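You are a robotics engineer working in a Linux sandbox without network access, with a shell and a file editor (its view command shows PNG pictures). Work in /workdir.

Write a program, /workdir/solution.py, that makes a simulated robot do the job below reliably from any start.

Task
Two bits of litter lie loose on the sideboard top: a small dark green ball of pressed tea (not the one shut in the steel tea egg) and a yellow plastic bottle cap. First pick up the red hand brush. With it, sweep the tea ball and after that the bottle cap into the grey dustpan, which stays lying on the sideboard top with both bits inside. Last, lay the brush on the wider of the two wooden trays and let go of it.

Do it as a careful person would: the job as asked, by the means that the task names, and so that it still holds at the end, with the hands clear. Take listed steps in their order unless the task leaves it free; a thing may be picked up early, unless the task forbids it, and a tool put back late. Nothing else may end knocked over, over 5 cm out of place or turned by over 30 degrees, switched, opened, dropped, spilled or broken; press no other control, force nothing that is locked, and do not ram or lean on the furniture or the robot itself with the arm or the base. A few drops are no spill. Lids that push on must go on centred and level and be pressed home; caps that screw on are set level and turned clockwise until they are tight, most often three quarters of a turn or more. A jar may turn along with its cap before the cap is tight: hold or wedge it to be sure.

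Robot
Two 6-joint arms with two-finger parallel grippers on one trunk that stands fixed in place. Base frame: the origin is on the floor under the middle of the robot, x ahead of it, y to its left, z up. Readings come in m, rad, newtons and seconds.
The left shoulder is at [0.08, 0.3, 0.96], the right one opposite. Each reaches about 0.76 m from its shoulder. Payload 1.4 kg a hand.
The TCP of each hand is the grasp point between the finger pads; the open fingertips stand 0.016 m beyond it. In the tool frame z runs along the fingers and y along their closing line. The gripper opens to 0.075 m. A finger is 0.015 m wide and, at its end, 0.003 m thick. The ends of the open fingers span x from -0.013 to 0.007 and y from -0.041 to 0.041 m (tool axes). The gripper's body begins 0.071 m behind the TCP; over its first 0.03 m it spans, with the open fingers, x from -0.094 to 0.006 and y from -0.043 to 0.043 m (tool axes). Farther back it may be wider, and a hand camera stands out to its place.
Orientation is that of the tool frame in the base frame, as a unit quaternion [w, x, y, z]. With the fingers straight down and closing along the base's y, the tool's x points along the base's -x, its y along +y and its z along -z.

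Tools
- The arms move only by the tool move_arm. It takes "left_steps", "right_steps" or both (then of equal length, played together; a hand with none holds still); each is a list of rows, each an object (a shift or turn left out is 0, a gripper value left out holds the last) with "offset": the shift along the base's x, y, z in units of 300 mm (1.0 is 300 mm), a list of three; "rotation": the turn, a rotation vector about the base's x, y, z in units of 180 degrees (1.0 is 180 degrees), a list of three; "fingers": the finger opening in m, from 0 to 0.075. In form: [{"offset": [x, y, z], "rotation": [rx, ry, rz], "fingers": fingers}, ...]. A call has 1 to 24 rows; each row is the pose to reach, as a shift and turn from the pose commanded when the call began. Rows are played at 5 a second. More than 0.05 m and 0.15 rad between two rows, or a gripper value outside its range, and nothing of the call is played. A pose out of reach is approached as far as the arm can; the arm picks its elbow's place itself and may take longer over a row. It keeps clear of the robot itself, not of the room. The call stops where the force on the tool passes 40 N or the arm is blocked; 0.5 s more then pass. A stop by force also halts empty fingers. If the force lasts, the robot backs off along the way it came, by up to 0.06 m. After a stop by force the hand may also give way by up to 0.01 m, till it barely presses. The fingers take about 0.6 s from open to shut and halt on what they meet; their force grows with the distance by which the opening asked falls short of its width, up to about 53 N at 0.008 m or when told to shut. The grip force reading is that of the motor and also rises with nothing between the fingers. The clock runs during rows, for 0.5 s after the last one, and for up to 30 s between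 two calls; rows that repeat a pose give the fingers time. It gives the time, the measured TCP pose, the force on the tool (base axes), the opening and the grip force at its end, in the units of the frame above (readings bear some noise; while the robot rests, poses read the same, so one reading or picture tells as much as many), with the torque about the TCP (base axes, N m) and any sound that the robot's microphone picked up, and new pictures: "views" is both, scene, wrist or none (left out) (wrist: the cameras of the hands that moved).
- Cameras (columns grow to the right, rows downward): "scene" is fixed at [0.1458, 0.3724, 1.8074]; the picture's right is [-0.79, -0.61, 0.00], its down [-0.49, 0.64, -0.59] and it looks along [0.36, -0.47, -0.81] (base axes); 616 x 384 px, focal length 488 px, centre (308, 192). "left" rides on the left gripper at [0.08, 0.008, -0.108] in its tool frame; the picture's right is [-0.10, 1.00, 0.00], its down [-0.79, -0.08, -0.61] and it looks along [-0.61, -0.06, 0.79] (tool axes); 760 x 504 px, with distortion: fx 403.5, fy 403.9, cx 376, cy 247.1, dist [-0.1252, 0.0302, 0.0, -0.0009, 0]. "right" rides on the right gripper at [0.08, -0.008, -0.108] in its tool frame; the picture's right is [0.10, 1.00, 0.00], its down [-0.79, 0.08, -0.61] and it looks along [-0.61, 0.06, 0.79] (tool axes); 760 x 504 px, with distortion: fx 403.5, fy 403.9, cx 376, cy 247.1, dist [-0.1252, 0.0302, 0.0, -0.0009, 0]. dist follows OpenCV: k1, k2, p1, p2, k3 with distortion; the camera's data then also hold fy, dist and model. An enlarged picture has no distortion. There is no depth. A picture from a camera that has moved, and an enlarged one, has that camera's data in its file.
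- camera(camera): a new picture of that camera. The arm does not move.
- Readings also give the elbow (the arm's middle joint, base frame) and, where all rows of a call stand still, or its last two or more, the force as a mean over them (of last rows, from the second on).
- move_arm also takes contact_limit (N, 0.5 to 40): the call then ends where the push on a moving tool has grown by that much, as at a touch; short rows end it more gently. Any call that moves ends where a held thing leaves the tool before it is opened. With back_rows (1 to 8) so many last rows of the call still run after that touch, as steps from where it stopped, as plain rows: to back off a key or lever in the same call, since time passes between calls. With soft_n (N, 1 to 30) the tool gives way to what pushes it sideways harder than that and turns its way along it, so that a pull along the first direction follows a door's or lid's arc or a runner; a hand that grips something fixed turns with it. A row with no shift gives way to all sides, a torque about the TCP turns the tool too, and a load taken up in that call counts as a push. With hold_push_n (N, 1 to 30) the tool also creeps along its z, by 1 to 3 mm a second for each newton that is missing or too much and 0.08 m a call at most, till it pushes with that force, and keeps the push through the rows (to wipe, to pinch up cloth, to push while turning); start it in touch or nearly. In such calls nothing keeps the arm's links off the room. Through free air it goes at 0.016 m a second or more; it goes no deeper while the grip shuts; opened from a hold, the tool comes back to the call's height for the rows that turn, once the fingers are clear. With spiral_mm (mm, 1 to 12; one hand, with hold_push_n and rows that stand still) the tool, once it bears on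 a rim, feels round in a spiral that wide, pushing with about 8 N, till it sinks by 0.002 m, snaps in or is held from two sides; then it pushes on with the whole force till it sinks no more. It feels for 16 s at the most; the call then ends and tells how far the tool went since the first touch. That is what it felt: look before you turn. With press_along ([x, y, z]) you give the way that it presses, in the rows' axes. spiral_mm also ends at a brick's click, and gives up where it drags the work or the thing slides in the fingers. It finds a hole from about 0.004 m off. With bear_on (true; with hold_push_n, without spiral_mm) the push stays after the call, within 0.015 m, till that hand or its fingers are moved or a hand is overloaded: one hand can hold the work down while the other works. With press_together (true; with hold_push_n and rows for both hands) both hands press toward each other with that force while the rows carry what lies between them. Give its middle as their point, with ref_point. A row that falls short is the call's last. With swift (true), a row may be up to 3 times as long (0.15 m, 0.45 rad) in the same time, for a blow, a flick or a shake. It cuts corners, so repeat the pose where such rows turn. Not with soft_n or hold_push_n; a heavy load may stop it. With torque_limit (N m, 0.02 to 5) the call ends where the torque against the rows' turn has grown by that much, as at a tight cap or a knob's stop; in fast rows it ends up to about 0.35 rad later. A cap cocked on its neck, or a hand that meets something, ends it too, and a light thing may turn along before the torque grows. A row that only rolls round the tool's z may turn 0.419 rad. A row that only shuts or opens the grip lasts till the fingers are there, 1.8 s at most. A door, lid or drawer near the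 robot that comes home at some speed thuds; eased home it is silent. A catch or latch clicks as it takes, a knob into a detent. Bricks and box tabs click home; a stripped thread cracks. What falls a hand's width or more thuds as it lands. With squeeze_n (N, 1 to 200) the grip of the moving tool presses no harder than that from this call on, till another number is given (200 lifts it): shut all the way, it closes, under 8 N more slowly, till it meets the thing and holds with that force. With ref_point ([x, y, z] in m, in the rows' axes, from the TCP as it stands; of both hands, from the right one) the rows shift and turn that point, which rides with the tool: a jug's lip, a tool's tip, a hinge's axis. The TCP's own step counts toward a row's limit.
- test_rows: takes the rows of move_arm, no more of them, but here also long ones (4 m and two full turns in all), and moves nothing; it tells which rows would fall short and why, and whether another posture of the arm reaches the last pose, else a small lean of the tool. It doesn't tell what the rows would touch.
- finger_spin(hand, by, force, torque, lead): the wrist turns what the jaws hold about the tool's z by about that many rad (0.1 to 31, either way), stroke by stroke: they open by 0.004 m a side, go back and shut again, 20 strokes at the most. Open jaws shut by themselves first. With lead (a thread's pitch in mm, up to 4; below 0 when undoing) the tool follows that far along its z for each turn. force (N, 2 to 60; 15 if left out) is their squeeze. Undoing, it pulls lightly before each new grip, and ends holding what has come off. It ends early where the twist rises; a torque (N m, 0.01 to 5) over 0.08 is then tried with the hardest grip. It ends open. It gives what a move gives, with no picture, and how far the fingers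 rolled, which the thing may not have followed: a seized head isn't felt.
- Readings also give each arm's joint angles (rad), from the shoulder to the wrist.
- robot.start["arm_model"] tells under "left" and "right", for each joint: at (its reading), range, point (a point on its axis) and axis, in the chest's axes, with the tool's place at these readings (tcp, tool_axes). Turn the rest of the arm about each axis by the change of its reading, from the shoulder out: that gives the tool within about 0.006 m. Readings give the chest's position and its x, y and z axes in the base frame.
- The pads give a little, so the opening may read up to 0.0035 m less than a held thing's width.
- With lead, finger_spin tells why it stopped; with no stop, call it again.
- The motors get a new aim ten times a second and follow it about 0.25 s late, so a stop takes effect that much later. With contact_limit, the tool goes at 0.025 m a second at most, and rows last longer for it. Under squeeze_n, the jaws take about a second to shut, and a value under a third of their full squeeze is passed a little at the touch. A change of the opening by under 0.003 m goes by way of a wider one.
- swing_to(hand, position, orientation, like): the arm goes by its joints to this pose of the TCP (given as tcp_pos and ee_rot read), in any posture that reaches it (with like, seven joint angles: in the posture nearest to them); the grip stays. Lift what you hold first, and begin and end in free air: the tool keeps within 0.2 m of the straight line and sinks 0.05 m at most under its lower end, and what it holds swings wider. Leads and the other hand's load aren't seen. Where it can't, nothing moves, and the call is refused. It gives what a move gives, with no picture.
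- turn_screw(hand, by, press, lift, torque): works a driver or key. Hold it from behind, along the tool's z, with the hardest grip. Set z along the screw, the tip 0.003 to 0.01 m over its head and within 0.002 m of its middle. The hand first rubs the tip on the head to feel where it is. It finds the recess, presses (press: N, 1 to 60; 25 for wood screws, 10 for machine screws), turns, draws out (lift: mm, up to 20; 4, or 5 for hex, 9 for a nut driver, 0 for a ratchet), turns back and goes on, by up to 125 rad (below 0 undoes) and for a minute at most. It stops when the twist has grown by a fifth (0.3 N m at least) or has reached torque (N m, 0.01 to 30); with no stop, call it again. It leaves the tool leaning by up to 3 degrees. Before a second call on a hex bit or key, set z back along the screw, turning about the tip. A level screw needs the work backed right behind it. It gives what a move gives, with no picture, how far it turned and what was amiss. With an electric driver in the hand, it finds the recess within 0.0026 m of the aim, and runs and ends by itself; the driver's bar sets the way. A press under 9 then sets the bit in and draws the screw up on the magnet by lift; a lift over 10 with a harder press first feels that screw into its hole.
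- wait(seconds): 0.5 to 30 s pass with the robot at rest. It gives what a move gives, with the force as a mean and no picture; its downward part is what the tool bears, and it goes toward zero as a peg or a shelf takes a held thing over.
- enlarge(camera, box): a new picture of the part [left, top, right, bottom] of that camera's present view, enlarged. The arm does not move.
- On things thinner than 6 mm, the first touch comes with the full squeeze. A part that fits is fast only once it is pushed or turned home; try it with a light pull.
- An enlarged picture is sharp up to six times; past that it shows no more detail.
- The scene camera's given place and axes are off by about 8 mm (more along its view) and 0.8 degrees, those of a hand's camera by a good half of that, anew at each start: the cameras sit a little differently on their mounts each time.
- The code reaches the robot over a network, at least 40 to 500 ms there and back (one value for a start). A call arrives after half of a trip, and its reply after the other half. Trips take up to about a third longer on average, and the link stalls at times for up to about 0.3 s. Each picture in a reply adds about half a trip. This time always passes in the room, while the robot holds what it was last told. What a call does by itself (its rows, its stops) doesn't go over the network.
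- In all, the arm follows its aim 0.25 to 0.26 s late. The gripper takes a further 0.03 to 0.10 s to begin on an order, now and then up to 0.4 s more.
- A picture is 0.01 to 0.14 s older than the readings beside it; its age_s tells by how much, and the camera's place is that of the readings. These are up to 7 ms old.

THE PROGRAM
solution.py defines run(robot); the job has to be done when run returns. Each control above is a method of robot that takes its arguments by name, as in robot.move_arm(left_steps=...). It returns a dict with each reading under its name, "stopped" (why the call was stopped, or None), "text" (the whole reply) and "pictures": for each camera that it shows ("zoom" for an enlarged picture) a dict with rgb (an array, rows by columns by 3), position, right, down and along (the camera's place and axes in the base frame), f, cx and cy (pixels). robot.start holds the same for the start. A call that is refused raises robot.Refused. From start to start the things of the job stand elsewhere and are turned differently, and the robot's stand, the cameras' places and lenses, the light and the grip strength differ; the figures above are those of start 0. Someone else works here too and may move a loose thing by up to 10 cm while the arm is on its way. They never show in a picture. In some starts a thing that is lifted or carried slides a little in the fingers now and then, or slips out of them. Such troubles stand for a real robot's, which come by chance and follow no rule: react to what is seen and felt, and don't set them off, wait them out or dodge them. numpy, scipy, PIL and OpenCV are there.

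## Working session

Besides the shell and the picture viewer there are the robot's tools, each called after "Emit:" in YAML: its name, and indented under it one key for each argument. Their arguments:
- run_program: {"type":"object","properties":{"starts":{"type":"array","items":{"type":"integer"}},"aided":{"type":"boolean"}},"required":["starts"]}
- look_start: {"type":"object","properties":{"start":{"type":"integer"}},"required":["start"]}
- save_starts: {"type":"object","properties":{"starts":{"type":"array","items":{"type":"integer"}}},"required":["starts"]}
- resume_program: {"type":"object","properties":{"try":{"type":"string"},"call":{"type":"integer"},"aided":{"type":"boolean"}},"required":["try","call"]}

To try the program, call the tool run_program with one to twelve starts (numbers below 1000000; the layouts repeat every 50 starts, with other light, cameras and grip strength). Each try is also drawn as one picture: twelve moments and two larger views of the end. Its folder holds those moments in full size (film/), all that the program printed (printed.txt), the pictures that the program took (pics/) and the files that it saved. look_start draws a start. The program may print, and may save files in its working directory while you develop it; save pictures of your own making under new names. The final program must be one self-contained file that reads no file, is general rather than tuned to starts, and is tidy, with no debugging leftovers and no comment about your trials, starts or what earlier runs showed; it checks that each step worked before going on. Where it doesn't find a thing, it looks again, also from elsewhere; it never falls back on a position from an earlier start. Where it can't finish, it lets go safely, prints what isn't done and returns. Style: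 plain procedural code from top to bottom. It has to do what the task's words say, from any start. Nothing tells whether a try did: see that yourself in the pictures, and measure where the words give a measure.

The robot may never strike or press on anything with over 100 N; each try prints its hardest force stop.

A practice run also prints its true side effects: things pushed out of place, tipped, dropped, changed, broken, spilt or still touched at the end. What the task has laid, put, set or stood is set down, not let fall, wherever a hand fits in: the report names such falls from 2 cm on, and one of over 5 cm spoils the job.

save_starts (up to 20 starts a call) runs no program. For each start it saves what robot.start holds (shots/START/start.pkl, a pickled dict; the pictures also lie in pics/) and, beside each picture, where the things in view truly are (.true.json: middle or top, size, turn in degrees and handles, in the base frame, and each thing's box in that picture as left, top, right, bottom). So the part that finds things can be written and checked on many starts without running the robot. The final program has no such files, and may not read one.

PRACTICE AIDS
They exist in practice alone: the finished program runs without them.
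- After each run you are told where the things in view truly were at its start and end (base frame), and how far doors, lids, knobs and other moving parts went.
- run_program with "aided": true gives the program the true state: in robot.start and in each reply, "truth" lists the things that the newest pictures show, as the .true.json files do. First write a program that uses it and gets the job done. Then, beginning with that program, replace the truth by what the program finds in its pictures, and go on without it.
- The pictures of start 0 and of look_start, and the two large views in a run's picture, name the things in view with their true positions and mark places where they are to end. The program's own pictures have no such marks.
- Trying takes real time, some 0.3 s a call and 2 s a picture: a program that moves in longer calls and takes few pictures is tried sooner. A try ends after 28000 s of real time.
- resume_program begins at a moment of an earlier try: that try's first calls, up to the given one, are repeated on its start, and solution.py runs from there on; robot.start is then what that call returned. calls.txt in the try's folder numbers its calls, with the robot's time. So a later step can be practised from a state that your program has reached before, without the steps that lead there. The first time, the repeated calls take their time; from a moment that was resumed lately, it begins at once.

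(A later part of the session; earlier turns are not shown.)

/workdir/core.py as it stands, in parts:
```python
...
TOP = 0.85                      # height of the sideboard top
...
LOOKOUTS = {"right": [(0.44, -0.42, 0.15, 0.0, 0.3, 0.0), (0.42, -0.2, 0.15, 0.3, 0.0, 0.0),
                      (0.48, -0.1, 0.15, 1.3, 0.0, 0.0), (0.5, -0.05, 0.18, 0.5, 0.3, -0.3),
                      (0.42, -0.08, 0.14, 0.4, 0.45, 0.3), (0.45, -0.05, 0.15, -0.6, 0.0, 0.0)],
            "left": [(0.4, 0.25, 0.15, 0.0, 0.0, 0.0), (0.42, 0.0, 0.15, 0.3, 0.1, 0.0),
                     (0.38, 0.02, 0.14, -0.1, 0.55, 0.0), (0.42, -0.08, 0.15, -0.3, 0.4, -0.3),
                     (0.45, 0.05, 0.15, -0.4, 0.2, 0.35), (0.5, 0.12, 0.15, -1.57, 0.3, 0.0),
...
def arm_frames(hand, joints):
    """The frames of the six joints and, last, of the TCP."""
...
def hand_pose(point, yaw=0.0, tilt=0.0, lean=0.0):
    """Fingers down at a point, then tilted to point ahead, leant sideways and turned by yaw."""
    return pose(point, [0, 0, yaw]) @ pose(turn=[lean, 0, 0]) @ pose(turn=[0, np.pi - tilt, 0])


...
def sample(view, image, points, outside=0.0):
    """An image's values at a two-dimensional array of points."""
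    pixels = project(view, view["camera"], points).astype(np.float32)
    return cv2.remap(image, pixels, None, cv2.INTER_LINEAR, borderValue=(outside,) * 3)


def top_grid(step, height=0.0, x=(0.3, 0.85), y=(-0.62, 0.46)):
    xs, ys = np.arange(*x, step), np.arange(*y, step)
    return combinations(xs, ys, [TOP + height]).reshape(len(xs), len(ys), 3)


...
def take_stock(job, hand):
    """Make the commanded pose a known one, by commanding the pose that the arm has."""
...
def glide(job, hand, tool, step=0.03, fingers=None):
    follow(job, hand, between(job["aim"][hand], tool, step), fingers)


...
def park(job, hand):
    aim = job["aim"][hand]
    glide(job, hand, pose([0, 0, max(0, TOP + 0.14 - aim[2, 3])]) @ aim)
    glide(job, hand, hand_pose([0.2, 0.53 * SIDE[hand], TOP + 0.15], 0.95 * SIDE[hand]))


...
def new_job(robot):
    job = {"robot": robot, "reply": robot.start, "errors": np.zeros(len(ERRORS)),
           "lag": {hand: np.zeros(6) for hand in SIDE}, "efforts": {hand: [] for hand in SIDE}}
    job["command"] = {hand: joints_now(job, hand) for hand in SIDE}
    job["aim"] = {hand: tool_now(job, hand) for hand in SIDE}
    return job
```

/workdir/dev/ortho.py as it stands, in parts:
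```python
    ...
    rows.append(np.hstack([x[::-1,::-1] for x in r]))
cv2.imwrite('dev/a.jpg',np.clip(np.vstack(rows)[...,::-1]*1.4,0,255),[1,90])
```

Emit:
run_program:
  starts: [126]
  aided: true

```text
start 126: the program ran to its end; ended at 109 s after 55 calls; force stops 0; side effects: none; picture: runs/013_start126/film.png
truly, at the start (base frame, m): hand brush middle [0.504, 0.307, 0.889], turned -87.0 degrees; pressed tea nugget middle [0.645, -0.001, 0.859], turned -40.0 degrees; dustpan middle [0.69, -0.308, 0.882], turned 90.0 degrees; lid middle [0.62, -0.07, 0.856], turned -90.0 degrees; wide wooden tray middle [0.777, 0.272, 0.859], turned 102.0 degrees; middle left sideboard drawer middle [0.637, -0.339, 0.715], slid to 0.0 (shut 0.0, open 0.32)
truly, at the end (base frame, m): hand brush middle [0.504, 0.307, 0.889], turned -87.0 degrees; pressed tea nugget middle [0.645, -0.001, 0.859], turned -40.0 degrees; dustpan middle [0.69, -0.308, 0.882], turned 90.0 degrees; lid middle [0.62, -0.07, 0.856], turned -90.0 degrees; wide wooden tray middle [0.777, 0.272, 0.859], turned 102.0 degrees
truly, parts that move: middle left sideboard drawer slides from 0 (shut) to 320 (open) mm: 0 at the start, 0 to 0 on the way, 0 at the end; far left sideboard drawer slides from 0 (shut) to 320 (open) mm: 0 at the start, 0 to 0 on the way, 0 at the end
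[1, 1, 1, 1, 1, 1, 1, 1, 1, 1, 1, 1, 1] 134
```

```bash
cd /workdir; python - <<'EOF'
import pickle,numpy as np
from core import *
np.set_printoptions(suppress=True,precision=0,linewidth=170)
v,e,T,log,M=pickle.load(open('runs/013_start126/log.pkl','rb'))
for h,w,c,lag,q in log:
    print(h[0],'err',(q-w)*1e3,'cmd-read',(c-q)*1e3,'lag',lag*1e3,'mm',(arm_frames(h,q)[-1]-arm_frames(h,w)[-1])[:3,3]*1e3)
EOF
head -20 runs/013_start126/calls.txt | cut -c1-200
```

```text
l err [-2. -7.  3. 12.  1. -4.] cmd-read [  2.  18. -14.   6.  -1.   4.] lag [ -0.  11. -11.  18.   0.  -0.] mm [-2. -3.  2.]
l err [ -3.  -0.   2. -17.   3.   2.] cmd-read [  7. -11.   9.  -1.  -9.  -5.] lag [  4. -11.  11. -18.  -6.  -3.] mm [ 2.  3. -1.]
r err [-2.  4. -3. 15. -0.  0.] cmd-read [ 2.  7. -8.  3.  0. -0.] lag [ -0.  11. -11.  18.  -0.   0.] mm [-3. -1. -0.]
r err [-4.  5. -4. 21. -9. -3.] cmd-read [ 0.  6. -7. -3.  3. -0.] lag [ -4.  11. -11.  18.  -6.  -3.] mm [-4.  2.  1.]
r err [ -5.  -2.  -8. -12.   3.  -1.] cmd-read [ 9. 13. -3. -6.  3. -2.] lag [  4.  11. -11. -18.   6.  -3.] mm [ 4. -3.  3.]
r err [  3. -11.  12. -11.   3.  -2.] cmd-read [  1.  22. -23.  11.  -9.   5.] lag [  4.  11. -11.  18.  -6.   3.] mm [-0.  2.  1.]
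r err [  3.  10.  28. -68.  -5.   3.] cmd-read [  1.   1. -28.  68.  -1.  -6.] lag [  4.  11. -11.  18.  -6.  -3.] mm [ 10.   6. -10.]
r err [  1. -16.  17. -73.   2.  -2.] cmd-read [  3.  10. -17.  73.  -8.   5.] lag [  4.  -6. -11.  18.  -6.   3.] mm [12.  9.  5.]
r err [ -0.   2.  -0. -18.  -3.   2.] cmd-read [ -4. -13.  11.  -0.   9.   1.] lag [ -4. -11.  11. -18.   6.   3.] mm [4. 1. 1.]
r err [ -1.  -6.  34. -77.   3.  -4.] cmd-read [ -3.  17. -34.  77.   3.   7.] lag [ -4.  11. -11.  18.   6.   3.] mm [12.  6. -3.]
r err [ -2.  -1.  25. -71.   3.  -4.] cmd-read [ -2.  12. -25.  71.   3.   7.] lag [ -4.  11. -11.  18.   6.   3.] mm [12.  6. -3.]
r err [-2.  1. -5. 14.  0.  1.] cmd-read [-2. 10. -6.  4.  5. -4.] lag [ -4.  11. -11.  18.   5.  -3.] mm [-2.  2.  1.]
l err [ -4.  -6.   9. -18.  -7.  -8.] cmd-read [  0.  17. -20.  29.   1.  11.] lag [ -4.  11. -11.  18.  -6.   3.] mm [ 2. -3. -1.]
l err [  -1.    0.   60. -143.    1.    2.] cmd-read [ -3.  11. -60. 143.   5.  -5.] lag [ -4.  11. -11.  18.   6.  -3.] mm [ 20. -16. -10.]
l err [ 3.  2. -8. -9. -5.  0.] cmd-read [ -7. -13.  19.  -9.  11.   3.] lag [ -4. -11.  11. -18.   6.   3.] mm [ 3. -2.  2.]
l err [-2. -4. 12.  5.  3. -2.] cmd-read [  6.  15. -23.  13.  -9.   5.] lag [  4.  11. -11.  18.  -6.   3.] mm [-3.  2. -2.]
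l err [   3.   -4.    8. -152.   -1.    3.] cmd-read [  1.  15.  -8. 152.   7.   0.] lag [  4.  11. -11.  18.   6.   3.] mm [ 27. -21.   4.]
l err [  -1.   -1.   -7. -194.    0.   -3.] cmd-read [  5.  12.   7. 194.  -6.   6.] lag [  4.  11. -11.  18.  -6.   3.] mm [ 43. -17.  16.]
l err [ -35.  -18.   67. -237.  -18.  -78.] cmd-read [ 39.   7. -56. 219.  12.  81.] lag [  4. -11.  11. -18.  -6.   3.] mm [ 38. -16.  -4.]
l err [ -36.  -19.   79. -252.  -17.  -81.] cmd-read [ 40.   8. -68. 234.  11.  84.] lag [  4. -11.  11. -18.  -6.   3.] mm [ 39. -17.  -6.]
l err [-208.    1.   19.  -35.  143. -162.] cmd-read [ 212.   10.  -30.   53. -137.  159.] lag [  4.  11. -11.  18.   6.  -3.] mm [ 36. -19.  -5.]
1 1.6 s move_arm
2 4.5 s move_arm
3 5.5 s swing_to
4 7.2 s move_arm
5 10.3 s move_arm
6 11.4 s swing_to
7 11.8 s camera
8 12.4 s enlarge
9 13.0 s enlarge
10 13.6 s enlarge
11 17.2 s move_arm
12 18.6 s wait
13 19.0 s camera
14 22.7 s move_arm
15 24.1 s wait
16 24.5 s camera
17 29.1 s move_arm
18 30.5 s wait
19 30.9 s camera
20 35.2 s move_arm
```

Emit:
run_program:
  starts: [121,114,102,117,133,134,135,129,107,108]
  aided: true

```text
start 121: the program ran to its end; ended at 107 s after 55 calls; force stops 0; side effects: none; picture: runs/014_start121/film.png
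truly, at the start (base frame, m): hand brush middle [0.346, -0.016, 0.889], turned 96.0 degrees; pressed tea nugget middle [0.617, -0.075, 0.859], turned -87.0 degrees; dustpan middle [0.54, -0.308, 0.882], turned 90.0 degrees; lid middle [0.47, -0.07, 0.856], turned -90.0 degrees; wide wooden tray middle [0.612, 0.203, 0.859], turned -152.0 degrees; far left sideboard drawer middle [0.487, 0.144, 0.715], slid to 0.0 (shut 0.0, open 0.32); middle left sideboard drawer middle [0.487, -0.339, 0.715], slid to 0.0 (shut 0.0, open 0.32)
truly, at the end (base frame, m): hand brush middle [0.346, -0.016, 0.889], turned 96.0 degrees; pressed tea nugget middle [0.617, -0.075, 0.859], turned -87.0 degrees; dustpan middle [0.54, -0.308, 0.882], turned 90.0 degrees; lid middle [0.47, -0.07, 0.856], turned -90.0 degrees; wide wooden tray middle [0.612, 0.203, 0.859], turned -152.0 degrees; milk jug middle [0.375, -0.875, 0.9], turned 0.0 degrees
truly, parts that move: far left sideboard drawer slides from 0 (shut) to 320 (open) mm: 0 at the start, 0 to 0 on the way, 0 at the end; middle left sideboard drawer slides from 0 (shut) to 320 (open) mm: 0 at the start, 0 to 0 on the way, 0 at the end
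[1, 1, 1, 1, 1, 1, 1, 1, 1, 1, 1, 1, 1] 176

start 114: the program ran to its end; ended at 95 s after 55 calls; force stops 0; side effects: none; picture: runs/014_start114/film.png
truly, at the start (base frame, m): hand brush middle [0.454, 0.205, 0.889], turned 124.0 degrees; pressed tea nugget middle [0.637, -0.001, 0.859], turned 154.0 degrees; dustpan middle [0.494, -0.308, 0.882], turned -3.0 degrees; lid middle [0.52, -0.07, 0.856], turned -90.0 degrees; wide wooden tray middle [0.7, 0.29, 0.859], turned -110.0 degrees; middle left sideboard drawer middle [0.537, -0.339, 0.715], slid to 0.0 (shut 0.0, open 0.32); far left sideboard drawer middle [0.537, 0.144, 0.715], slid to 0.0 (shut 0.0, open 0.32); narrow wooden tray middle [0.802, -0.157, 0.859], turned -105.0 degrees
truly, at the end (base frame, m): hand brush middle [0.454, 0.205, 0.889], turned 124.0 degrees; pressed tea nugget middle [0.637, -0.001, 0.859], turned 154.0 degrees; dustpan middle [0.494, -0.308, 0.882], turned -3.0 degrees; lid middle [0.52, -0.07, 0.856], turned -90.0 degrees; wide wooden tray middle [0.7, 0.29, 0.859], turned -110.0 degrees; milk jug middle [0.425, -0.875, 0.9], turned 0.0 degrees
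truly, parts that move: middle left sideboard drawer slides from 0 (shut) to 320 (open) mm: 0 at the start, 0 to 0 on the way, 0 at the end; far left sideboard drawer slides from 0 (shut) to 320 (open) mm: 0 at the start, 0 to 0 on the way, 0 at the end
[1, 1, 1, 1, 1, 1, 1, 1, 1, 1, 1, 1, 1] 170

start 102: the program ran to its end; ended at 89 s after 55 calls; force stops 0; side effects: none; picture: runs/014_start102/film.png
truly, at the start (base frame, m): hand brush middle [0.451, 0.312, 0.889], turned -104.0 degrees; pressed tea nugget middle [0.542, 0.061, 0.859], turned -96.0 degrees; dustpan middle [0.59, -0.258, 0.882], turned 90.0 degrees; lid middle [0.52, -0.02, 0.856], turned -90.0 degrees; wide wooden tray middle [0.702, 0.248, 0.859], turned -180.0 degrees; middle left sideboard drawer middle [0.537, -0.289, 0.715], slid to 0.0 (shut 0.0, open 0.32); narrow wooden tray middle [0.802, -0.107, 0.859], turned -105.0 degrees
truly, at the end (base frame, m): hand brush middle [0.451, 0.312, 0.889], turned -104.0 degrees; pressed tea nugget middle [0.542, 0.061, 0.859], turned -96.0 degrees; dustpan middle [0.59, -0.258, 0.882], turned 90.0 degrees; lid middle [0.52, -0.02, 0.856], turned -90.0 degrees; wide wooden tray middle [0.702, 0.248, 0.859], turned -180.0 degrees; milk jug middle [0.425, -0.825, 0.9], turned 0.0 degrees
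truly, parts that move: middle left sideboard drawer slides from 0 (shut) to 320 (open) mm: 0 at the start, 0 to 0 on the way, 0 at the end; far left sideboard drawer slides from 0 (shut) to 320 (open) mm: 0 at the start, 0 to 0 on the way, 0 at the end
[1, 1, 1, 1, 1, 1, 1, 1, 1, 1, 1, 1, 1] 154

start 117: the program ran to its end; ended at 105 s after 55 calls; force stops 0; side effects: none; picture: runs/014_start117/film.png
truly, at the start (base frame, m): hand brush middle [0.459, 0.141, 0.889], turned 79.0 degrees; pressed tea nugget middle [0.668, 0.013, 0.859], turned 159.0 degrees; dustpan middle [0.605, -0.339, 0.882], turned 92.0 degrees; lid middle [0.57, -0.07, 0.856], turned -90.0 degrees; wide wooden tray middle [0.726, 0.274, 0.859], turned 69.0 degrees; middle left sideboard drawer middle [0.587, -0.339, 0.715], slid to 0.0 (shut 0.0, open 0.32); far left sideboard drawer middle [0.587, 0.144, 0.715], slid to 0.0 (shut 0.0, open 0.32)
truly, at the end (base frame, m): hand brush middle [0.459, 0.141, 0.889], turned 79.0 degrees; pressed tea nugget middle [0.668, 0.013, 0.859], turned 159.0 degrees; dustpan middle [0.605, -0.339, 0.882], turned 92.0 degrees; lid middle [0.57, -0.07, 0.856], turned -90.0 degrees; wide wooden tray middle [0.726, 0.274, 0.859], turned 69.0 degrees; milk jug middle [0.475, -0.875, 0.9], turned 0.0 degrees
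truly, parts that move: middle left sideboard drawer slides from 0 (shut) to 320 (open) mm: 0 at the start, 0 to 0 on the way, 0 at the end; far left sideboard drawer slides from 0 (shut) to 320 (open) mm: 0 at the start, 0 to 0 on the way, 0 at the end
[1, 1, 1, 1, 1, 1, 1, 1, 1, 1, 1, 1, 1] 203

start 133: the program ran to its end; ended at 93 s after 55 calls; force stops 0; side effects: none; picture: runs/014_start133/film.png
truly, at the start (base frame, m): hand brush middle [0.492, 0.211, 0.889], turned -83.0 degrees; pressed tea nugget middle [0.674, 0.005, 0.859], turned 12.0 degrees; dustpan middle [0.64, -0.258, 0.882], turned 90.0 degrees; lid middle [0.57, -0.02, 0.856], turned -90.0 degrees; wide wooden tray middle [0.716, 0.183, 0.859], turned -172.0 degrees; middle left sideboard drawer middle [0.587, -0.289, 0.715], slid to 0.0 (shut 0.0, open 0.32); far left sideboard drawer middle [0.587, 0.194, 0.715], slid to 0.0 (shut 0.0, open 0.32)
truly, at the end (base frame, m): hand brush middle [0.492, 0.211, 0.889], turned -83.0 degrees; pressed tea nugget middle [0.674, 0.005, 0.859], turned 12.0 degrees; dustpan middle [0.64, -0.258, 0.882], turned 90.0 degrees; lid middle [0.57, -0.02, 0.856], turned -90.0 degrees; wide wooden tray middle [0.716, 0.183, 0.859], turned -172.0 degrees; milk jug middle [0.475, -0.825, 0.9], turned 0.0 degrees
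truly, parts that move: middle left sideboard drawer slides from 0 (shut) to 320 (open) mm: 0 at the start, 0 to 0 on the way, 0 at the end; far left sideboard drawer slides from 0 (shut) to 320 (open) mm: 0 at the start, 0 to 0 on the way, 0 at the end
[1, 1, 1, 1, 1, 1, 1, 1, 1, 1, 1, 1, 1] 159

start 134: the program ran to its end; ended at 96 s after 55 calls; force stops 0; side effects: none; picture: runs/014_start134/film.png
truly, at the start (base frame, m): hand brush middle [0.45, 0.262, 0.889], turned -126.0 degrees; pressed tea nugget middle [0.519, 0.002, 0.859], turned 2.0 degrees; dustpan middle [0.59, -0.308, 0.882], turned 90.0 degrees; lid middle [0.52, -0.07, 0.856], turned -90.0 degrees; wide wooden tray middle [0.727, 0.196, 0.859], turned -125.0 degrees; middle left sideboard drawer middle [0.537, -0.339, 0.715], slid to 0.0 (shut 0.0, open 0.32); far left sideboard drawer middle [0.537, 0.144, 0.715], slid to 0.0 (shut 0.0, open 0.32); narrow wooden tray middle [0.802, -0.157, 0.859], turned -105.0 degrees
truly, at the end (base frame, m): hand brush middle [0.45, 0.262, 0.889], turned -126.0 degrees; pressed tea nugget middle [0.519, 0.002, 0.859], turned 2.0 degrees; dustpan middle [0.539, -0.341, 0.882], turned 90.0 degrees; lid middle [0.52, -0.07, 0.856], turned -90.0 degrees; wide wooden tray middle [0.727, 0.196, 0.859], turned -125.0 degrees; milk jug middle [0.425, -0.875, 0.9], turned 0.0 degrees
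truly, parts that move: middle left sideboard drawer slides from 0 (shut) to 320 (open) mm: 0 at the start, 0 to 0 on the way, 0 at the end; far left sideboard drawer slides from 0 (shut) to 320 (open) mm: 0 at the start, 0 to 0 on the way, 0 at the end
[1, 1, 1, 1, 1, 1, 1, 1, 1, 1, 1, 1, 1] 169

start 135: the program ran to its end; ended at 106 s after 55 calls; force stops 0; side effects: none; picture: runs/014_start135/film.png
truly, at the start (base frame, m): hand brush middle [0.449, 0.191, 0.889], turned -89.0 degrees; pressed tea nugget middle [0.584, -0.011, 0.859], turned 162.0 degrees; dustpan middle [0.579, -0.407, 0.882], turned 95.0 degrees; lid middle [0.57, -0.12, 0.856], turned -90.0 degrees; wide wooden tray middle [0.739, 0.237, 0.859], turned -129.0 degrees; middle left sideboard drawer middle [0.587, -0.389, 0.715], slid to 0.0 (shut 0.0, open 0.32); far left sideboard drawer middle [0.587, 0.094, 0.715], slid to 0.0 (shut 0.0, open 0.32)
truly, at the end (base frame, m): hand brush middle [0.449, 0.191, 0.889], turned -89.0 degrees; pressed tea nugget middle [0.584, -0.011, 0.859], turned 162.0 degrees; dustpan middle [0.579, -0.407, 0.882], turned 95.0 degrees; lid middle [0.57, -0.12, 0.856], turned -90.0 degrees; wide wooden tray middle [0.739, 0.237, 0.859], turned -129.0 degrees
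truly, parts that move: middle left sideboard drawer slides from 0 (shut) to 320 (open) mm: 0 at the start, 0 to 0 on the way, 0 at the end; far left sideboard drawer slides from 0 (shut) to 320 (open) mm: 0 at the start, 0 to 0 on the way, 0 at the end
[1, 1, 1, 1, 1, 1, 1, 1, 1, 1, 1, 1, 1] 202

start 129: the program ran to its end; ended at 92 s after 55 calls; force stops 0; side effects: none; picture: runs/014_start129/film.png
truly, at the start (base frame, m): hand brush middle [0.451, 0.306, 0.889], turned -80.0 degrees; pressed tea nugget middle [0.64, -0.023, 0.859], turned -54.0 degrees; dustpan middle [0.501, -0.254, 0.882], turned 3.0 degrees; lid middle [0.52, -0.02, 0.856], turned -90.0 degrees; wide wooden tray middle [0.7, 0.34, 0.859], turned -138.0 degrees; middle left sideboard drawer middle [0.537, -0.289, 0.715], slid to 0.0 (shut 0.0, open 0.32); narrow wooden tray middle [0.802, -0.107, 0.859], turned -105.0 degrees; glass middle [0.898, -0.324, 0.893], turned -90.0 degrees; empty tea wrapper middle [0.829, -0.081, 0.862], its own corners [[0.799, -0.069, 0.858], [0.806, -0.12, 0.862], [0.875, -0.102, 0.87], [0.859, -0.038, 0.861]], 100% lying open
truly, at the end (base frame, m): hand brush middle [0.451, 0.306, 0.889], turned -80.0 degrees; pressed tea nugget middle [0.64, -0.023, 0.859], turned -54.0 degrees; dustpan middle [0.501, -0.254, 0.882], turned 3.0 degrees; lid middle [0.52, -0.02, 0.856], turned -90.0 degrees; wide wooden tray middle [0.7, 0.34, 0.859], turned -138.0 degrees; milk jug middle [0.425, -0.825, 0.9], turned 0.0 degrees
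truly, parts that move: middle left sideboard drawer slides from 0 (shut) to 320 (open) mm: 0 at the start, 0 to 0 on the way, 0 at the end; far left sideboard drawer slides from 0 (shut) to 320 (open) mm: 0 at the start, 0 to 0 on the way, 0 at the end
[1, 1, 1, 1, 1, 1, 1, 1, 1, 1, 1, 1, 1] 175

start 107: the program crashed; ended at 69 s after 44 calls; force stops 0; side effects: none; picture: runs/014_start107/film.png
truly, at the start (base frame, m): hand brush middle [0.473, 0.187, 0.889], turned 67.0 degrees; pressed tea nugget middle [0.694, 0.0, 0.859], turned 20.0 degrees; dustpan middle [0.568, -0.294, 0.882], turned 77.0 degrees; lid middle [0.57, -0.02, 0.856], turned -90.0 degrees; wide wooden tray middle [0.746, 0.247, 0.859], turned -170.0 degrees; middle left sideboard drawer middle [0.587, -0.289, 0.715], slid to 0.0 (shut 0.0, open 0.32); far left sideboard drawer middle [0.587, 0.194, 0.715], slid to 0.0 (shut 0.0, open 0.32)
truly, at the end (base frame, m): hand brush middle [0.473, 0.187, 0.889], turned 67.0 degrees; pressed tea nugget middle [0.694, 0.0, 0.859], turned 20.0 degrees; dustpan middle [0.568, -0.294, 0.882], turned 77.0 degrees; lid middle [0.57, -0.02, 0.856], turned -90.0 degrees; wide wooden tray middle [0.746, 0.247, 0.859], turned -170.0 degrees; middle left sideboard drawer middle [0.587, -0.289, 0.715], slid to 0.0 (shut 0.0, open 0.32); milk jug middle [0.475, -0.825, 0.9], turned 0.0 degrees; narrow wooden tray middle [0.852, -0.107, 0.859], turned -105.0 degrees; torn wrapper scrap middle [0.859, -0.045, 0.86], its own corners [[0.862, -0.057, 0.858], [0.843, -0.049, 0.858], [0.855, -0.042, 0.861], [0.872, -0.032, 0.858]], 100% lying open; empty tea wrapper middle [0.879, -0.081, 0.862], its own corners [[0.849, -0.069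, 0.858], [0.856, -0.12, 0.862], [0.925, -0.102, 0.87], [0.909, -0.038, 0.861]], 100% lying open
truly, parts that move: middle left sideboard drawer slides from 0 (shut) to 320 (open) mm: 0 at the start, 0 to 0 on the way, 0 at the end; far left sideboard drawer slides from 0 (shut) to 320 (open) mm: 0 at the start, 0 to 0 on the way, 0 at the end
Traceback (most recent call last):
  File "solution.py", line 10, in run
    views=calibrate(job)
  File "/workdir/core.py", line 404, in calibrate
    glide(job, hand, hand_pose([x, y, TOP + height], *angles))
    ~~~~~^^^^^^^^^^^^^^^^^^^^^^^^^^^^^^^^^^^^^^^^^^^^^^^^^^^^^
  File "/workdir/core.py", line 360, in glide
    follow(job, hand, between(job["aim"][hand], tool, step), fingers)
    ~~~~~~^^^^^^^^^^^^^^^^^^^^^^^^^^^^^^^^^^^^^^^^^^^^^^^^^^^^^^^^^^^
  File "/workdir/core.py", line 345, in follow
    play(job, hand, commands, fingers)
    ~~~~^^^^^^^^^^^^^^^^^^^^^^^^^^^^^^
  File "solution.py", line 7, in play
    op(job,hand,c,*a,**k); log.append((hand,joints_wanted(job,hand,job['aim'][hand]),job['command'][hand],job['lag'][hand],joints_now(job,hand)))
    ~~^^^^^^^^^^^^^^^^^^^
  File "/workdir/core.py", line 332, in play
    raise Interrupted(reply["stopped"] or "a pose was out of reach")
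core.Interrupted: a pose was out of reach

start 108: the program ran to its end; ended at 106 s after 55 calls; force stops 0; side effects: none; picture: runs/014_start108/film.png
truly, at the start (base frame, m): hand brush middle [0.388, 0.14, 0.889], turned -85.0 degrees; pressed tea nugget middle [0.662, -0.006, 0.859], turned 129.0 degrees; dustpan middle [0.59, -0.258, 0.882], turned 90.0 degrees; lid middle [0.52, -0.02, 0.856], turned -90.0 degrees; wide wooden tray middle [0.593, 0.307, 0.859], turned 8.0 degrees; middle left sideboard drawer middle [0.537, -0.289, 0.715], slid to 0.0 (shut 0.0, open 0.32); far left sideboard drawer middle [0.537, 0.194, 0.715], slid to 0.0 (shut 0.0, open 0.32); narrow wooden tray middle [0.802, -0.107, 0.859], turned -105.0 degrees
truly, at the end (base frame, m): hand brush middle [0.388, 0.14, 0.889], turned -85.0 degrees; pressed tea nugget middle [0.662, -0.006, 0.859], turned 129.0 degrees; dustpan middle [0.54, -0.222, 0.882], turned 92.0 degrees; lid middle [0.52, -0.02, 0.856], turned -90.0 degrees; wide wooden tray middle [0.593, 0.307, 0.859], turned 8.0 degrees; milk jug middle [0.425, -0.825, 0.9], turned 0.0 degrees
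truly, parts that move: middle left sideboard drawer slides from 0 (shut) to 320 (open) mm: 0 at the start, 0 to 0 on the way, 0 at the end; far left sideboard drawer slides from 0 (shut) to 320 (open) mm: 0 at the start, 0 to 0 on the way, 0 at the end
[1, 1, 1, 1, 1, 1, 1, 1, 1, 1, 1, 1, 1] 182
```

```bash
cd /workdir; python - <<'EOF'
import pickle,numpy as np
from core import *
np.set_printoptions(suppress=True,precision=3,linewidth=170)
for d in ('013_start126','014_start121'):
  v,e,T,log,M=pickle.load(open(f'runs/{d}/log.pkl','rb'))
  for h,w,c,lag,q in log:
    print(h[0],'cmd',c,'read',q)
print(pickle.load(open('shots/0/start.pkl','rb'))['arm_model']['left']['range'])
EOF
ls runs/014_start107; sed -n 10,56p runs/013_start126/calls.txt | tr '\n' ';'
```

```text
l cmd [0.692 0.468 1.204 1.476 0.003 0.692] read [0.689 0.45  1.217 1.469 0.003 0.687]
l cmd [ 1.018  0.145  1.584  1.391 -0.006  0.061] read [1.01  0.156 1.575 1.393 0.003 0.066]
r cmd [-0.004  0.44   1.244  1.468  0.006 -0.004] read [-0.006  0.433  1.252  1.464  0.006 -0.004]
r cmd [-1.018  0.167  1.562  1.427 -0.006 -0.067] read [-1.018  0.161  1.568  1.43  -0.009 -0.066]
r cmd [-0.307  0.403  1.247  1.181  0.097 -0.301] read [-0.316  0.39   1.25   1.187  0.094 -0.299]
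r cmd [ 0.278  0.632  0.909  1.52  -0.006 -0.023] read [ 0.277  0.61   0.932  1.509  0.003 -0.028]
r cmd [ 0.516  1.045  0.36   1.52  -0.006 -0.791] read [ 0.514  1.044  0.388  1.452 -0.005 -0.786]
r cmd [ 0.622  0.977  0.36   1.52  -0.327  0.03 ] read [ 0.619  0.967  0.377  1.447 -0.319  0.025]
r cmd [0.428 0.288 1.498 0.854 0.261 0.167] read [0.432 0.301 1.486 0.854 0.252 0.165]
r cmd [0.482 1.032 0.36  1.52  0.006 1.089] read [0.485 1.015 0.394 1.443 0.003 1.082]
r cmd [0.482 1.032 0.36  1.52  0.006 1.089] read [0.484 1.021 0.385 1.449 0.004 1.082]
r cmd [-1.018  0.167  1.562  1.427  0.005 -0.067] read [-1.016  0.158  1.568  1.423  0.    -0.063]
l cmd [-0.133  0.476  1.152  1.52  -0.006 -0.126] read [-0.134  0.459  1.173  1.491 -0.007 -0.138]
l cmd [-0.652  1.024  0.36   1.52   0.087 -0.948] read [-0.649  1.014  0.42   1.377  0.082 -0.943]
l cmd [-0.797  0.303  1.46   0.913  0.347 -0.613] read [-0.79   0.316  1.44   0.922  0.336 -0.616]
l cmd [-0.742  0.78   0.706  1.175 -0.084 -0.523] read [-0.748  0.765  0.729  1.162 -0.075 -0.528]
l cmd [-0.682  1.038  0.36   1.52   0.395 -0.227] read [-0.683  1.023  0.368  1.368  0.388 -0.227]
l cmd [-0.37   1.007  0.36   1.52  -0.285  1.183] read [-0.375  0.995  0.353  1.326 -0.279  1.177]
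l cmd [ 0.058  0.416  1.228  1.412 -0.503  1.441] read [ 0.019  0.408  1.284  1.193 -0.515  1.359]
l cmd [ 0.058  0.416  1.228  1.412 -0.503  1.441] read [ 0.018  0.407  1.296  1.178 -0.514  1.357]
l cmd [1.018 0.167 1.562 1.427 0.006 0.061] read [ 0.805  0.157  1.592  1.374  0.143 -0.098]
l cmd [-0.004  0.442  1.242  1.473  0.006  0.004] read [-0.004  0.445  1.247  1.465  0.006  0.004]
l cmd [ 1.018  0.167  1.562  1.427 -0.006  0.067] read [ 1.018  0.166  1.56   1.425 -0.004  0.065]
r cmd [ 0.006  0.055  1.703  1.381 -0.006 -0.002] read [ 0.005  0.064  1.707  1.385 -0.006 -0.005]
r cmd [-1.018  0.167  1.562  1.427  0.006 -0.061] read [-1.013  0.159  1.565  1.427  0.006 -0.064]
r cmd [-0.307  0.403  1.247  1.181  0.097 -0.301] read [-0.311  0.405  1.239  1.194  0.087 -0.297]
r cmd [ 0.278  0.632  0.909  1.52  -0.006 -0.023] read [ 0.274  0.624  0.906  1.529  0.002 -0.031]
r cmd [ 0.516  1.045  0.36   1.52  -0.006 -0.791] read [ 0.512  1.018  0.414  1.492 -0.007 -0.782]
r cmd [ 0.622  0.977  0.36   1.52  -0.327  0.03 ] read [ 0.62   0.972  0.385  1.509 -0.322  0.031]
r cmd [0.428 0.288 1.498 0.854 0.261 0.167] read [0.434 0.293 1.501 0.853 0.254 0.163]
r cmd [0.482 1.032 0.36  1.52  0.006 1.089] read [0.488 1.045 0.326 1.542 0.001 1.084]
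r cmd [0.482 1.032 0.36  1.52  0.006 1.089] read [0.487 1.05  0.315 1.548 0.001 1.084]
r cmd [-1.018  0.167  1.562  1.427  0.005 -0.067] read [-1.013  0.157  1.574  1.422  0.003 -0.063]
l cmd [-0.133  0.476  1.152  1.52  -0.002 -0.126] read [-0.136  0.462  1.165  1.513 -0.006 -0.132]
l cmd [-0.652  1.024  0.36   1.52   0.087 -0.948] read [-0.647  1.028  0.345  1.524  0.083 -0.938]
l cmd [-0.797  0.303  1.46   0.913  0.347 -0.613] read [-0.794  0.324  1.442  0.923  0.338 -0.619]
l cmd [-0.742  0.78   0.706  1.175 -0.084 -0.523] read [-0.745  0.766  0.719  1.17  -0.076 -0.528]
l cmd [-0.682  1.038  0.36   1.52   0.395 -0.227] read [-0.687  1.028  0.373  1.516  0.385 -0.23 ]
l cmd [-0.37   1.007  0.36   1.52  -0.285  1.183] read [-0.372  0.941  0.486  1.453 -0.277  1.175]
l cmd [ 0.058  0.416  1.228  1.412 -0.503  1.441] read [ 0.059  0.435  1.217  1.412 -0.498  1.437]
l cmd [ 0.058  0.416  1.228  1.412 -0.503  1.441] read [ 0.061  0.436  1.216  1.413 -0.498  1.439]
l cmd [1.018 0.167 1.562 1.427 0.006 0.061] read [1.015 0.157 1.573 1.423 0.003 0.064]
[[-2.58309, 3.01942], [-1.53589, 2.05949], [0.0, 0.0], [0.03491, 3.05433], [-1.53589, 1.53589], [0.03491, 3.10669], [-2.05949, 2.05949]]
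calls.txt
film
film.png
pics
printed.txt
solution.py
10 13.6 s enlarge;11 17.2 s move_arm;12 18.6 s wait;13 19.0 s camera;14 22.7 s move_arm;15 24.1 s wait;16 24.5 s camera;17 29.1 s move_arm;18 30.5 s wait;19 30.9 s camera;20 35.2 s move_arm;21 36.6 s wait;22 37.0 s camera;23 40.6 s move_arm;24 42.0 s wait;25 42.4 s camera;26 47.9 s move_arm;27 49.2 s wait;28 49.6 s camera;29 52.1 s move_arm;30 57.4 s move_arm;31 60.7 s move_arm;32 62.1 s wait;33 62.5 s camera;34 66.9 s move_arm;35 68.3 s wait;36 68.7 s camera;37 72.2 s move_arm;38 73.6 s wait;39 74.0 s camera;40 77.2 s move_arm;41 78.6 s wait;42 79.0 s camera;43 83.2 s move_arm;44 84.6 s wait;45 85.0 s camera;46 90.0 s move_arm;47 91.3 s wait;48 92.2 s camera;49 96.0 s move_arm;50 97.4 s wait;51 97.8 s camera;52 100.2 s move_arm;53 105.9 s move_arm;54 107.0 s move_arm;55 108.5 s camera;
```

```bash
cd /workdir; cat > solution.py <<'EOF'
import sys; sys.path.insert(0,'/workdir')
import core, pickle, time
from core import *
np.set_printoptions(suppress=True,precision=3,linewidth=170)
def run(robot):
    op=core.play
    def play(job,hand,c,*a,**k):
        op(job,hand,c,*a,**k); r=job['reply']
        print(job['command'][hand],np.array(r[hand+'_joint angles']),[l for l in r['text'].split('\n') if not l.startswith(('left_','right_','chest','time'))])
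    core.play=play
    job=new_job(robot); hand='left'
    park(job,hand); take_stock(job,hand)
    for x, y, height, *angles in LOOKOUTS[hand]:
        glide(job, hand, hand_pose([x, y, TOP + height], *angles))
    park(job,hand)
EOF
```

```text
(no output)
```

Emit:
run_program:
  starts: [126]
  aided: true

```text
start 126: the program ran to its end; ended at 33 s after 13 calls; force stops 0; side effects: none; picture: runs/015_start126/film.png
truly, at the start (base frame, m): hand brush middle [0.504, 0.307, 0.889], turned -87.0 degrees; pressed tea nugget middle [0.645, -0.001, 0.859], turned -40.0 degrees; dustpan middle [0.69, -0.308, 0.882], turned 90.0 degrees; lid middle [0.62, -0.07, 0.856], turned -90.0 degrees; wide wooden tray middle [0.777, 0.272, 0.859], turned 102.0 degrees; middle left sideboard drawer middle [0.637, -0.339, 0.715], slid to 0.0 (shut 0.0, open 0.32)
truly, at the end (base frame, m): hand brush middle [0.504, 0.307, 0.889], turned -87.0 degrees; pressed tea nugget middle [0.645, -0.001, 0.859], turned -40.0 degrees; dustpan middle [0.69, -0.308, 0.882], turned 90.0 degrees; lid middle [0.62, -0.07, 0.856], turned -90.0 degrees; wide wooden tray middle [0.777, 0.272, 0.859], turned 102.0 degrees; middle left sideboard drawer middle [0.637, -0.339, 0.715], slid to 0.0 (shut 0.0, open 0.32)
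truly, parts that move: middle left sideboard drawer slides from 0 (shut) to 320 (open) mm: 0 at the start, 0 to 0 on the way, 0 at the end; far left sideboard drawer slides from 0 (shut) to 320 (open) mm: 0 at the start, 0 to 0 on the way, 0 at the end
[0.692 0.468 1.204 1.476 0.003 0.692] [-0.689  0.449  0.     1.22   1.468  1.574 -0.688] ["left joints allow a turn about the tool's z of: [1.396, -2.793]"]
[ 1.018  0.145  1.584  1.391 -0.006  0.061] [-1.012  0.162  0.     1.569  1.395  1.571 -0.066] ["left joints allow a turn about the tool's z of: [2.094, -2.269]"]
[-0.133  0.476  1.152  1.52  -0.005 -0.126] [0.131 0.461 0.    1.164 1.489 1.566 0.133] ["left joints allow a turn about the tool's z of: [2.269, -1.92]"]
[-0.652  1.024  0.36   1.52   0.087 -0.948] [0.648 0.986 0.    0.469 1.389 1.649 0.944] ["left joints allow a turn about the tool's z of: [0.0, -1.047]"]
[-0.797  0.303  1.46   0.913  0.347 -0.613] [0.794 0.312 0.    1.445 0.92  1.913 0.62 ] ["left joints allow a turn about the tool's z of: [2.793, -1.396]"]
[-0.742  0.78   0.706  1.175 -0.084 -0.523] [0.749 0.764 0.    0.723 1.168 1.497 0.531] ["left joints allow a turn about the tool's z of: [2.618, -1.571]"]
[-0.682  1.038  0.36   1.52   0.395 -0.227] [0.684 1.016 0.    0.424 1.398 1.96  0.229] ["left joints allow a turn about the tool's z of: [2.269, -1.745]"]
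[-0.37   1.007  0.36   1.52  -0.285  1.183] [ 0.374  0.969  0.     0.415  1.333  1.292 -1.18 ] ["left joints allow a turn about the tool's z of: [0.873, 0.0]"]
[ 0.058  0.416  1.228  1.412 -0.503  1.441] [-0.056  0.433  0.     1.208  1.421  1.075 -1.438] ["left joints allow a turn about the tool's z of: [0.524, -3.665]"]
[ 0.058  0.416  1.228  1.412 -0.503  1.441] [-0.056  0.433  0.     1.211  1.421  1.077 -1.438] ["left joints allow a turn about the tool's z of: [0.524, -3.665]"]
[1.018 0.167 1.562 1.427 0.006 0.061] [-1.011  0.159  0.     1.571  1.422  1.576 -0.065] ["left joints allow a turn about the tool's z of: [2.094, -2.269]"]
```

```bash
cd /workdir
cat > dev/data.py <<'EOF'
import sys; sys.path.insert(0,'/workdir')
import pickle,glob
def load(only=None):
    for d,(sv,hv,e,T) in pickle.load(open('/workdir/dev/cal.pkl','rb')).items():
        n=int(d.split('start')[1])
        if not only or n in only: yield n,sv[:4]+[hv[k] for k in (0,1,2,6,4,3,8,11,12,16,15,10,14)],e,T
    for f in sorted(glob.glob('/workdir/runs/01[3467]_start*/log.pkl')):
        n=int(f.split('start')[1].split('/')[0])
        if not only or n in only:
            v,e,T=pickle.load(open(f,'rb'))[:3]; yield n,v,e,T
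EOF
python - <<'EOF'
import sys; sys.path.insert(0,'/workdir/dev')
from data import *
from core import *
for n,V,e,T in load():
    out=[]
    for v in V:
        c=sample(v,v['rgb'],top_grid(0.01,0,(0.4,0.72),(-0.5,0.35))).reshape(-1,3).astype(float)
        c=c[(c[:,1]>1.05*c[:,0])&(c[:,2]>0.7*c[:,1])&(c[:,1]>20)]
        out.append('%d,%d,%d'%tuple(np.median(c,0)))
    print(n,' '.join(out[k] for k in (0,2,3)),'|',' '.join(out[k] for k in (4,5,7,8)),'|',' '.join(out[k] for k in (10,12,13,16)))
EOF
```

```text
56 49,57,46 46,54,42 46,55,46 | 46,53,42 45,52,42 45,53,44 44,51,42 | 43,50,41 41,48,38 42,49,39 46,53,43
4 49,59,55 47,57,52 50,60,57 | 51,60,54 50,58,52 60,72,65 54,64,59 | 55,65,60 58,67,60 55,64,57 57,66,59
18 53,63,55 57,67,57 57,69,61 | 45,49,38 49,53,42 48,54,44 47,51,42 | 45,54,45 46,54,44 45,54,43 47,56,46
51 54,61,52 53,61,50 56,64,55 | 63,71,61 71,80,70 60,69,61 62,71,61 | 56,64,57 63,72,64 60,69,60 59,67,59
122 46,54,45 43,52,43 45,53,46 | 41,52,48 45,57,52 41,55,50 43,55,50 | 40,48,41 48,55,48 48,55,48 47,54,46
126 48,54,44 45,51,40 48,54,45 | 56,64,54 43,52,43 51,61,53 46,55,48 | 57,67,58 51,59,50 48,57,48 51,60,50
102 45,53,44 42,50,41 44,53,45 | 39,47,41 41,50,45 41,50,46 45,55,50 | 41,50,44 43,51,45 43,50,43 42,49,43
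108 45,54,45 42,51,41 46,55,47 | 44,51,41 46,54,44 42,50,42 48,57,48 | 49,58,47 44,52,42 47,55,44 48,57,47
114 51,57,48 48,53,43 50,56,47 | 52,60,50 47,56,48 49,58,50 51,61,53 | 36,46,39 45,54,47 43,52,45 42,51,44
117 47,56,47 43,52,42 45,53,44 | 49,56,45 55,64,54 42,49,42 44,51,43 | 49,58,49 52,60,51 47,55,47 47,55,46
121 51,59,50 45,53,44 47,55,48 | 46,53,43 50,59,49 45,53,45 49,58,49 | 37,45,37 48,56,48 43,51,41 47,55,46
129 42,51,46 40,48,43 42,52,48 | 39,47,44 42,51,49 39,48,46 42,52,50 | 40,50,45 40,49,44 36,44,39 45,55,49
133 44,52,47 40,48,43 42,50,47 | 44,54,50 39,49,44 42,52,49 46,55,51 | 37,45,41 47,56,50 44,52,47 46,54,48
134 56,66,61 51,62,56 54,65,61 | 52,58,51 56,63,58 50,57,51 52,59,53 | 51,63,60 52,62,60 52,63,60 55,66,62
135 55,68,63 48,60,56 50,63,58 | 48,56,51 45,53,48 48,57,52 47,55,51 | 43,56,51 52,65,63 56,70,66 51,65,61
```

```bash
cd /workdir; cat > dev/t1.py <<'EOF'
import sys; sys.path.insert(0,'/workdir/dev')
from data import *
from core import *
rows=[]
for n,V,e,T in load():
    c=T['pressed tea nugget']['centre']; g=top_grid(0.001,0.009,(c[0]-.06,c[0]+.0599),(c[1]-.06,c[1]+.0599))
    r=np.hstack([sample(v,v['rgb'],g)[::-1,::-1] for v in V[3:]]); r=np.clip(r*2.0,0,255).astype(np.uint8); cv2.putText(r,str(n),(2,14),0,.5,(255,255,0))
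    rows.append(r)
cv2.imwrite('dev/a.jpg',np.vstack(rows)[...,::-1],[1,92])
EOF
python dev/t1.py
```

```text
(no output)
```

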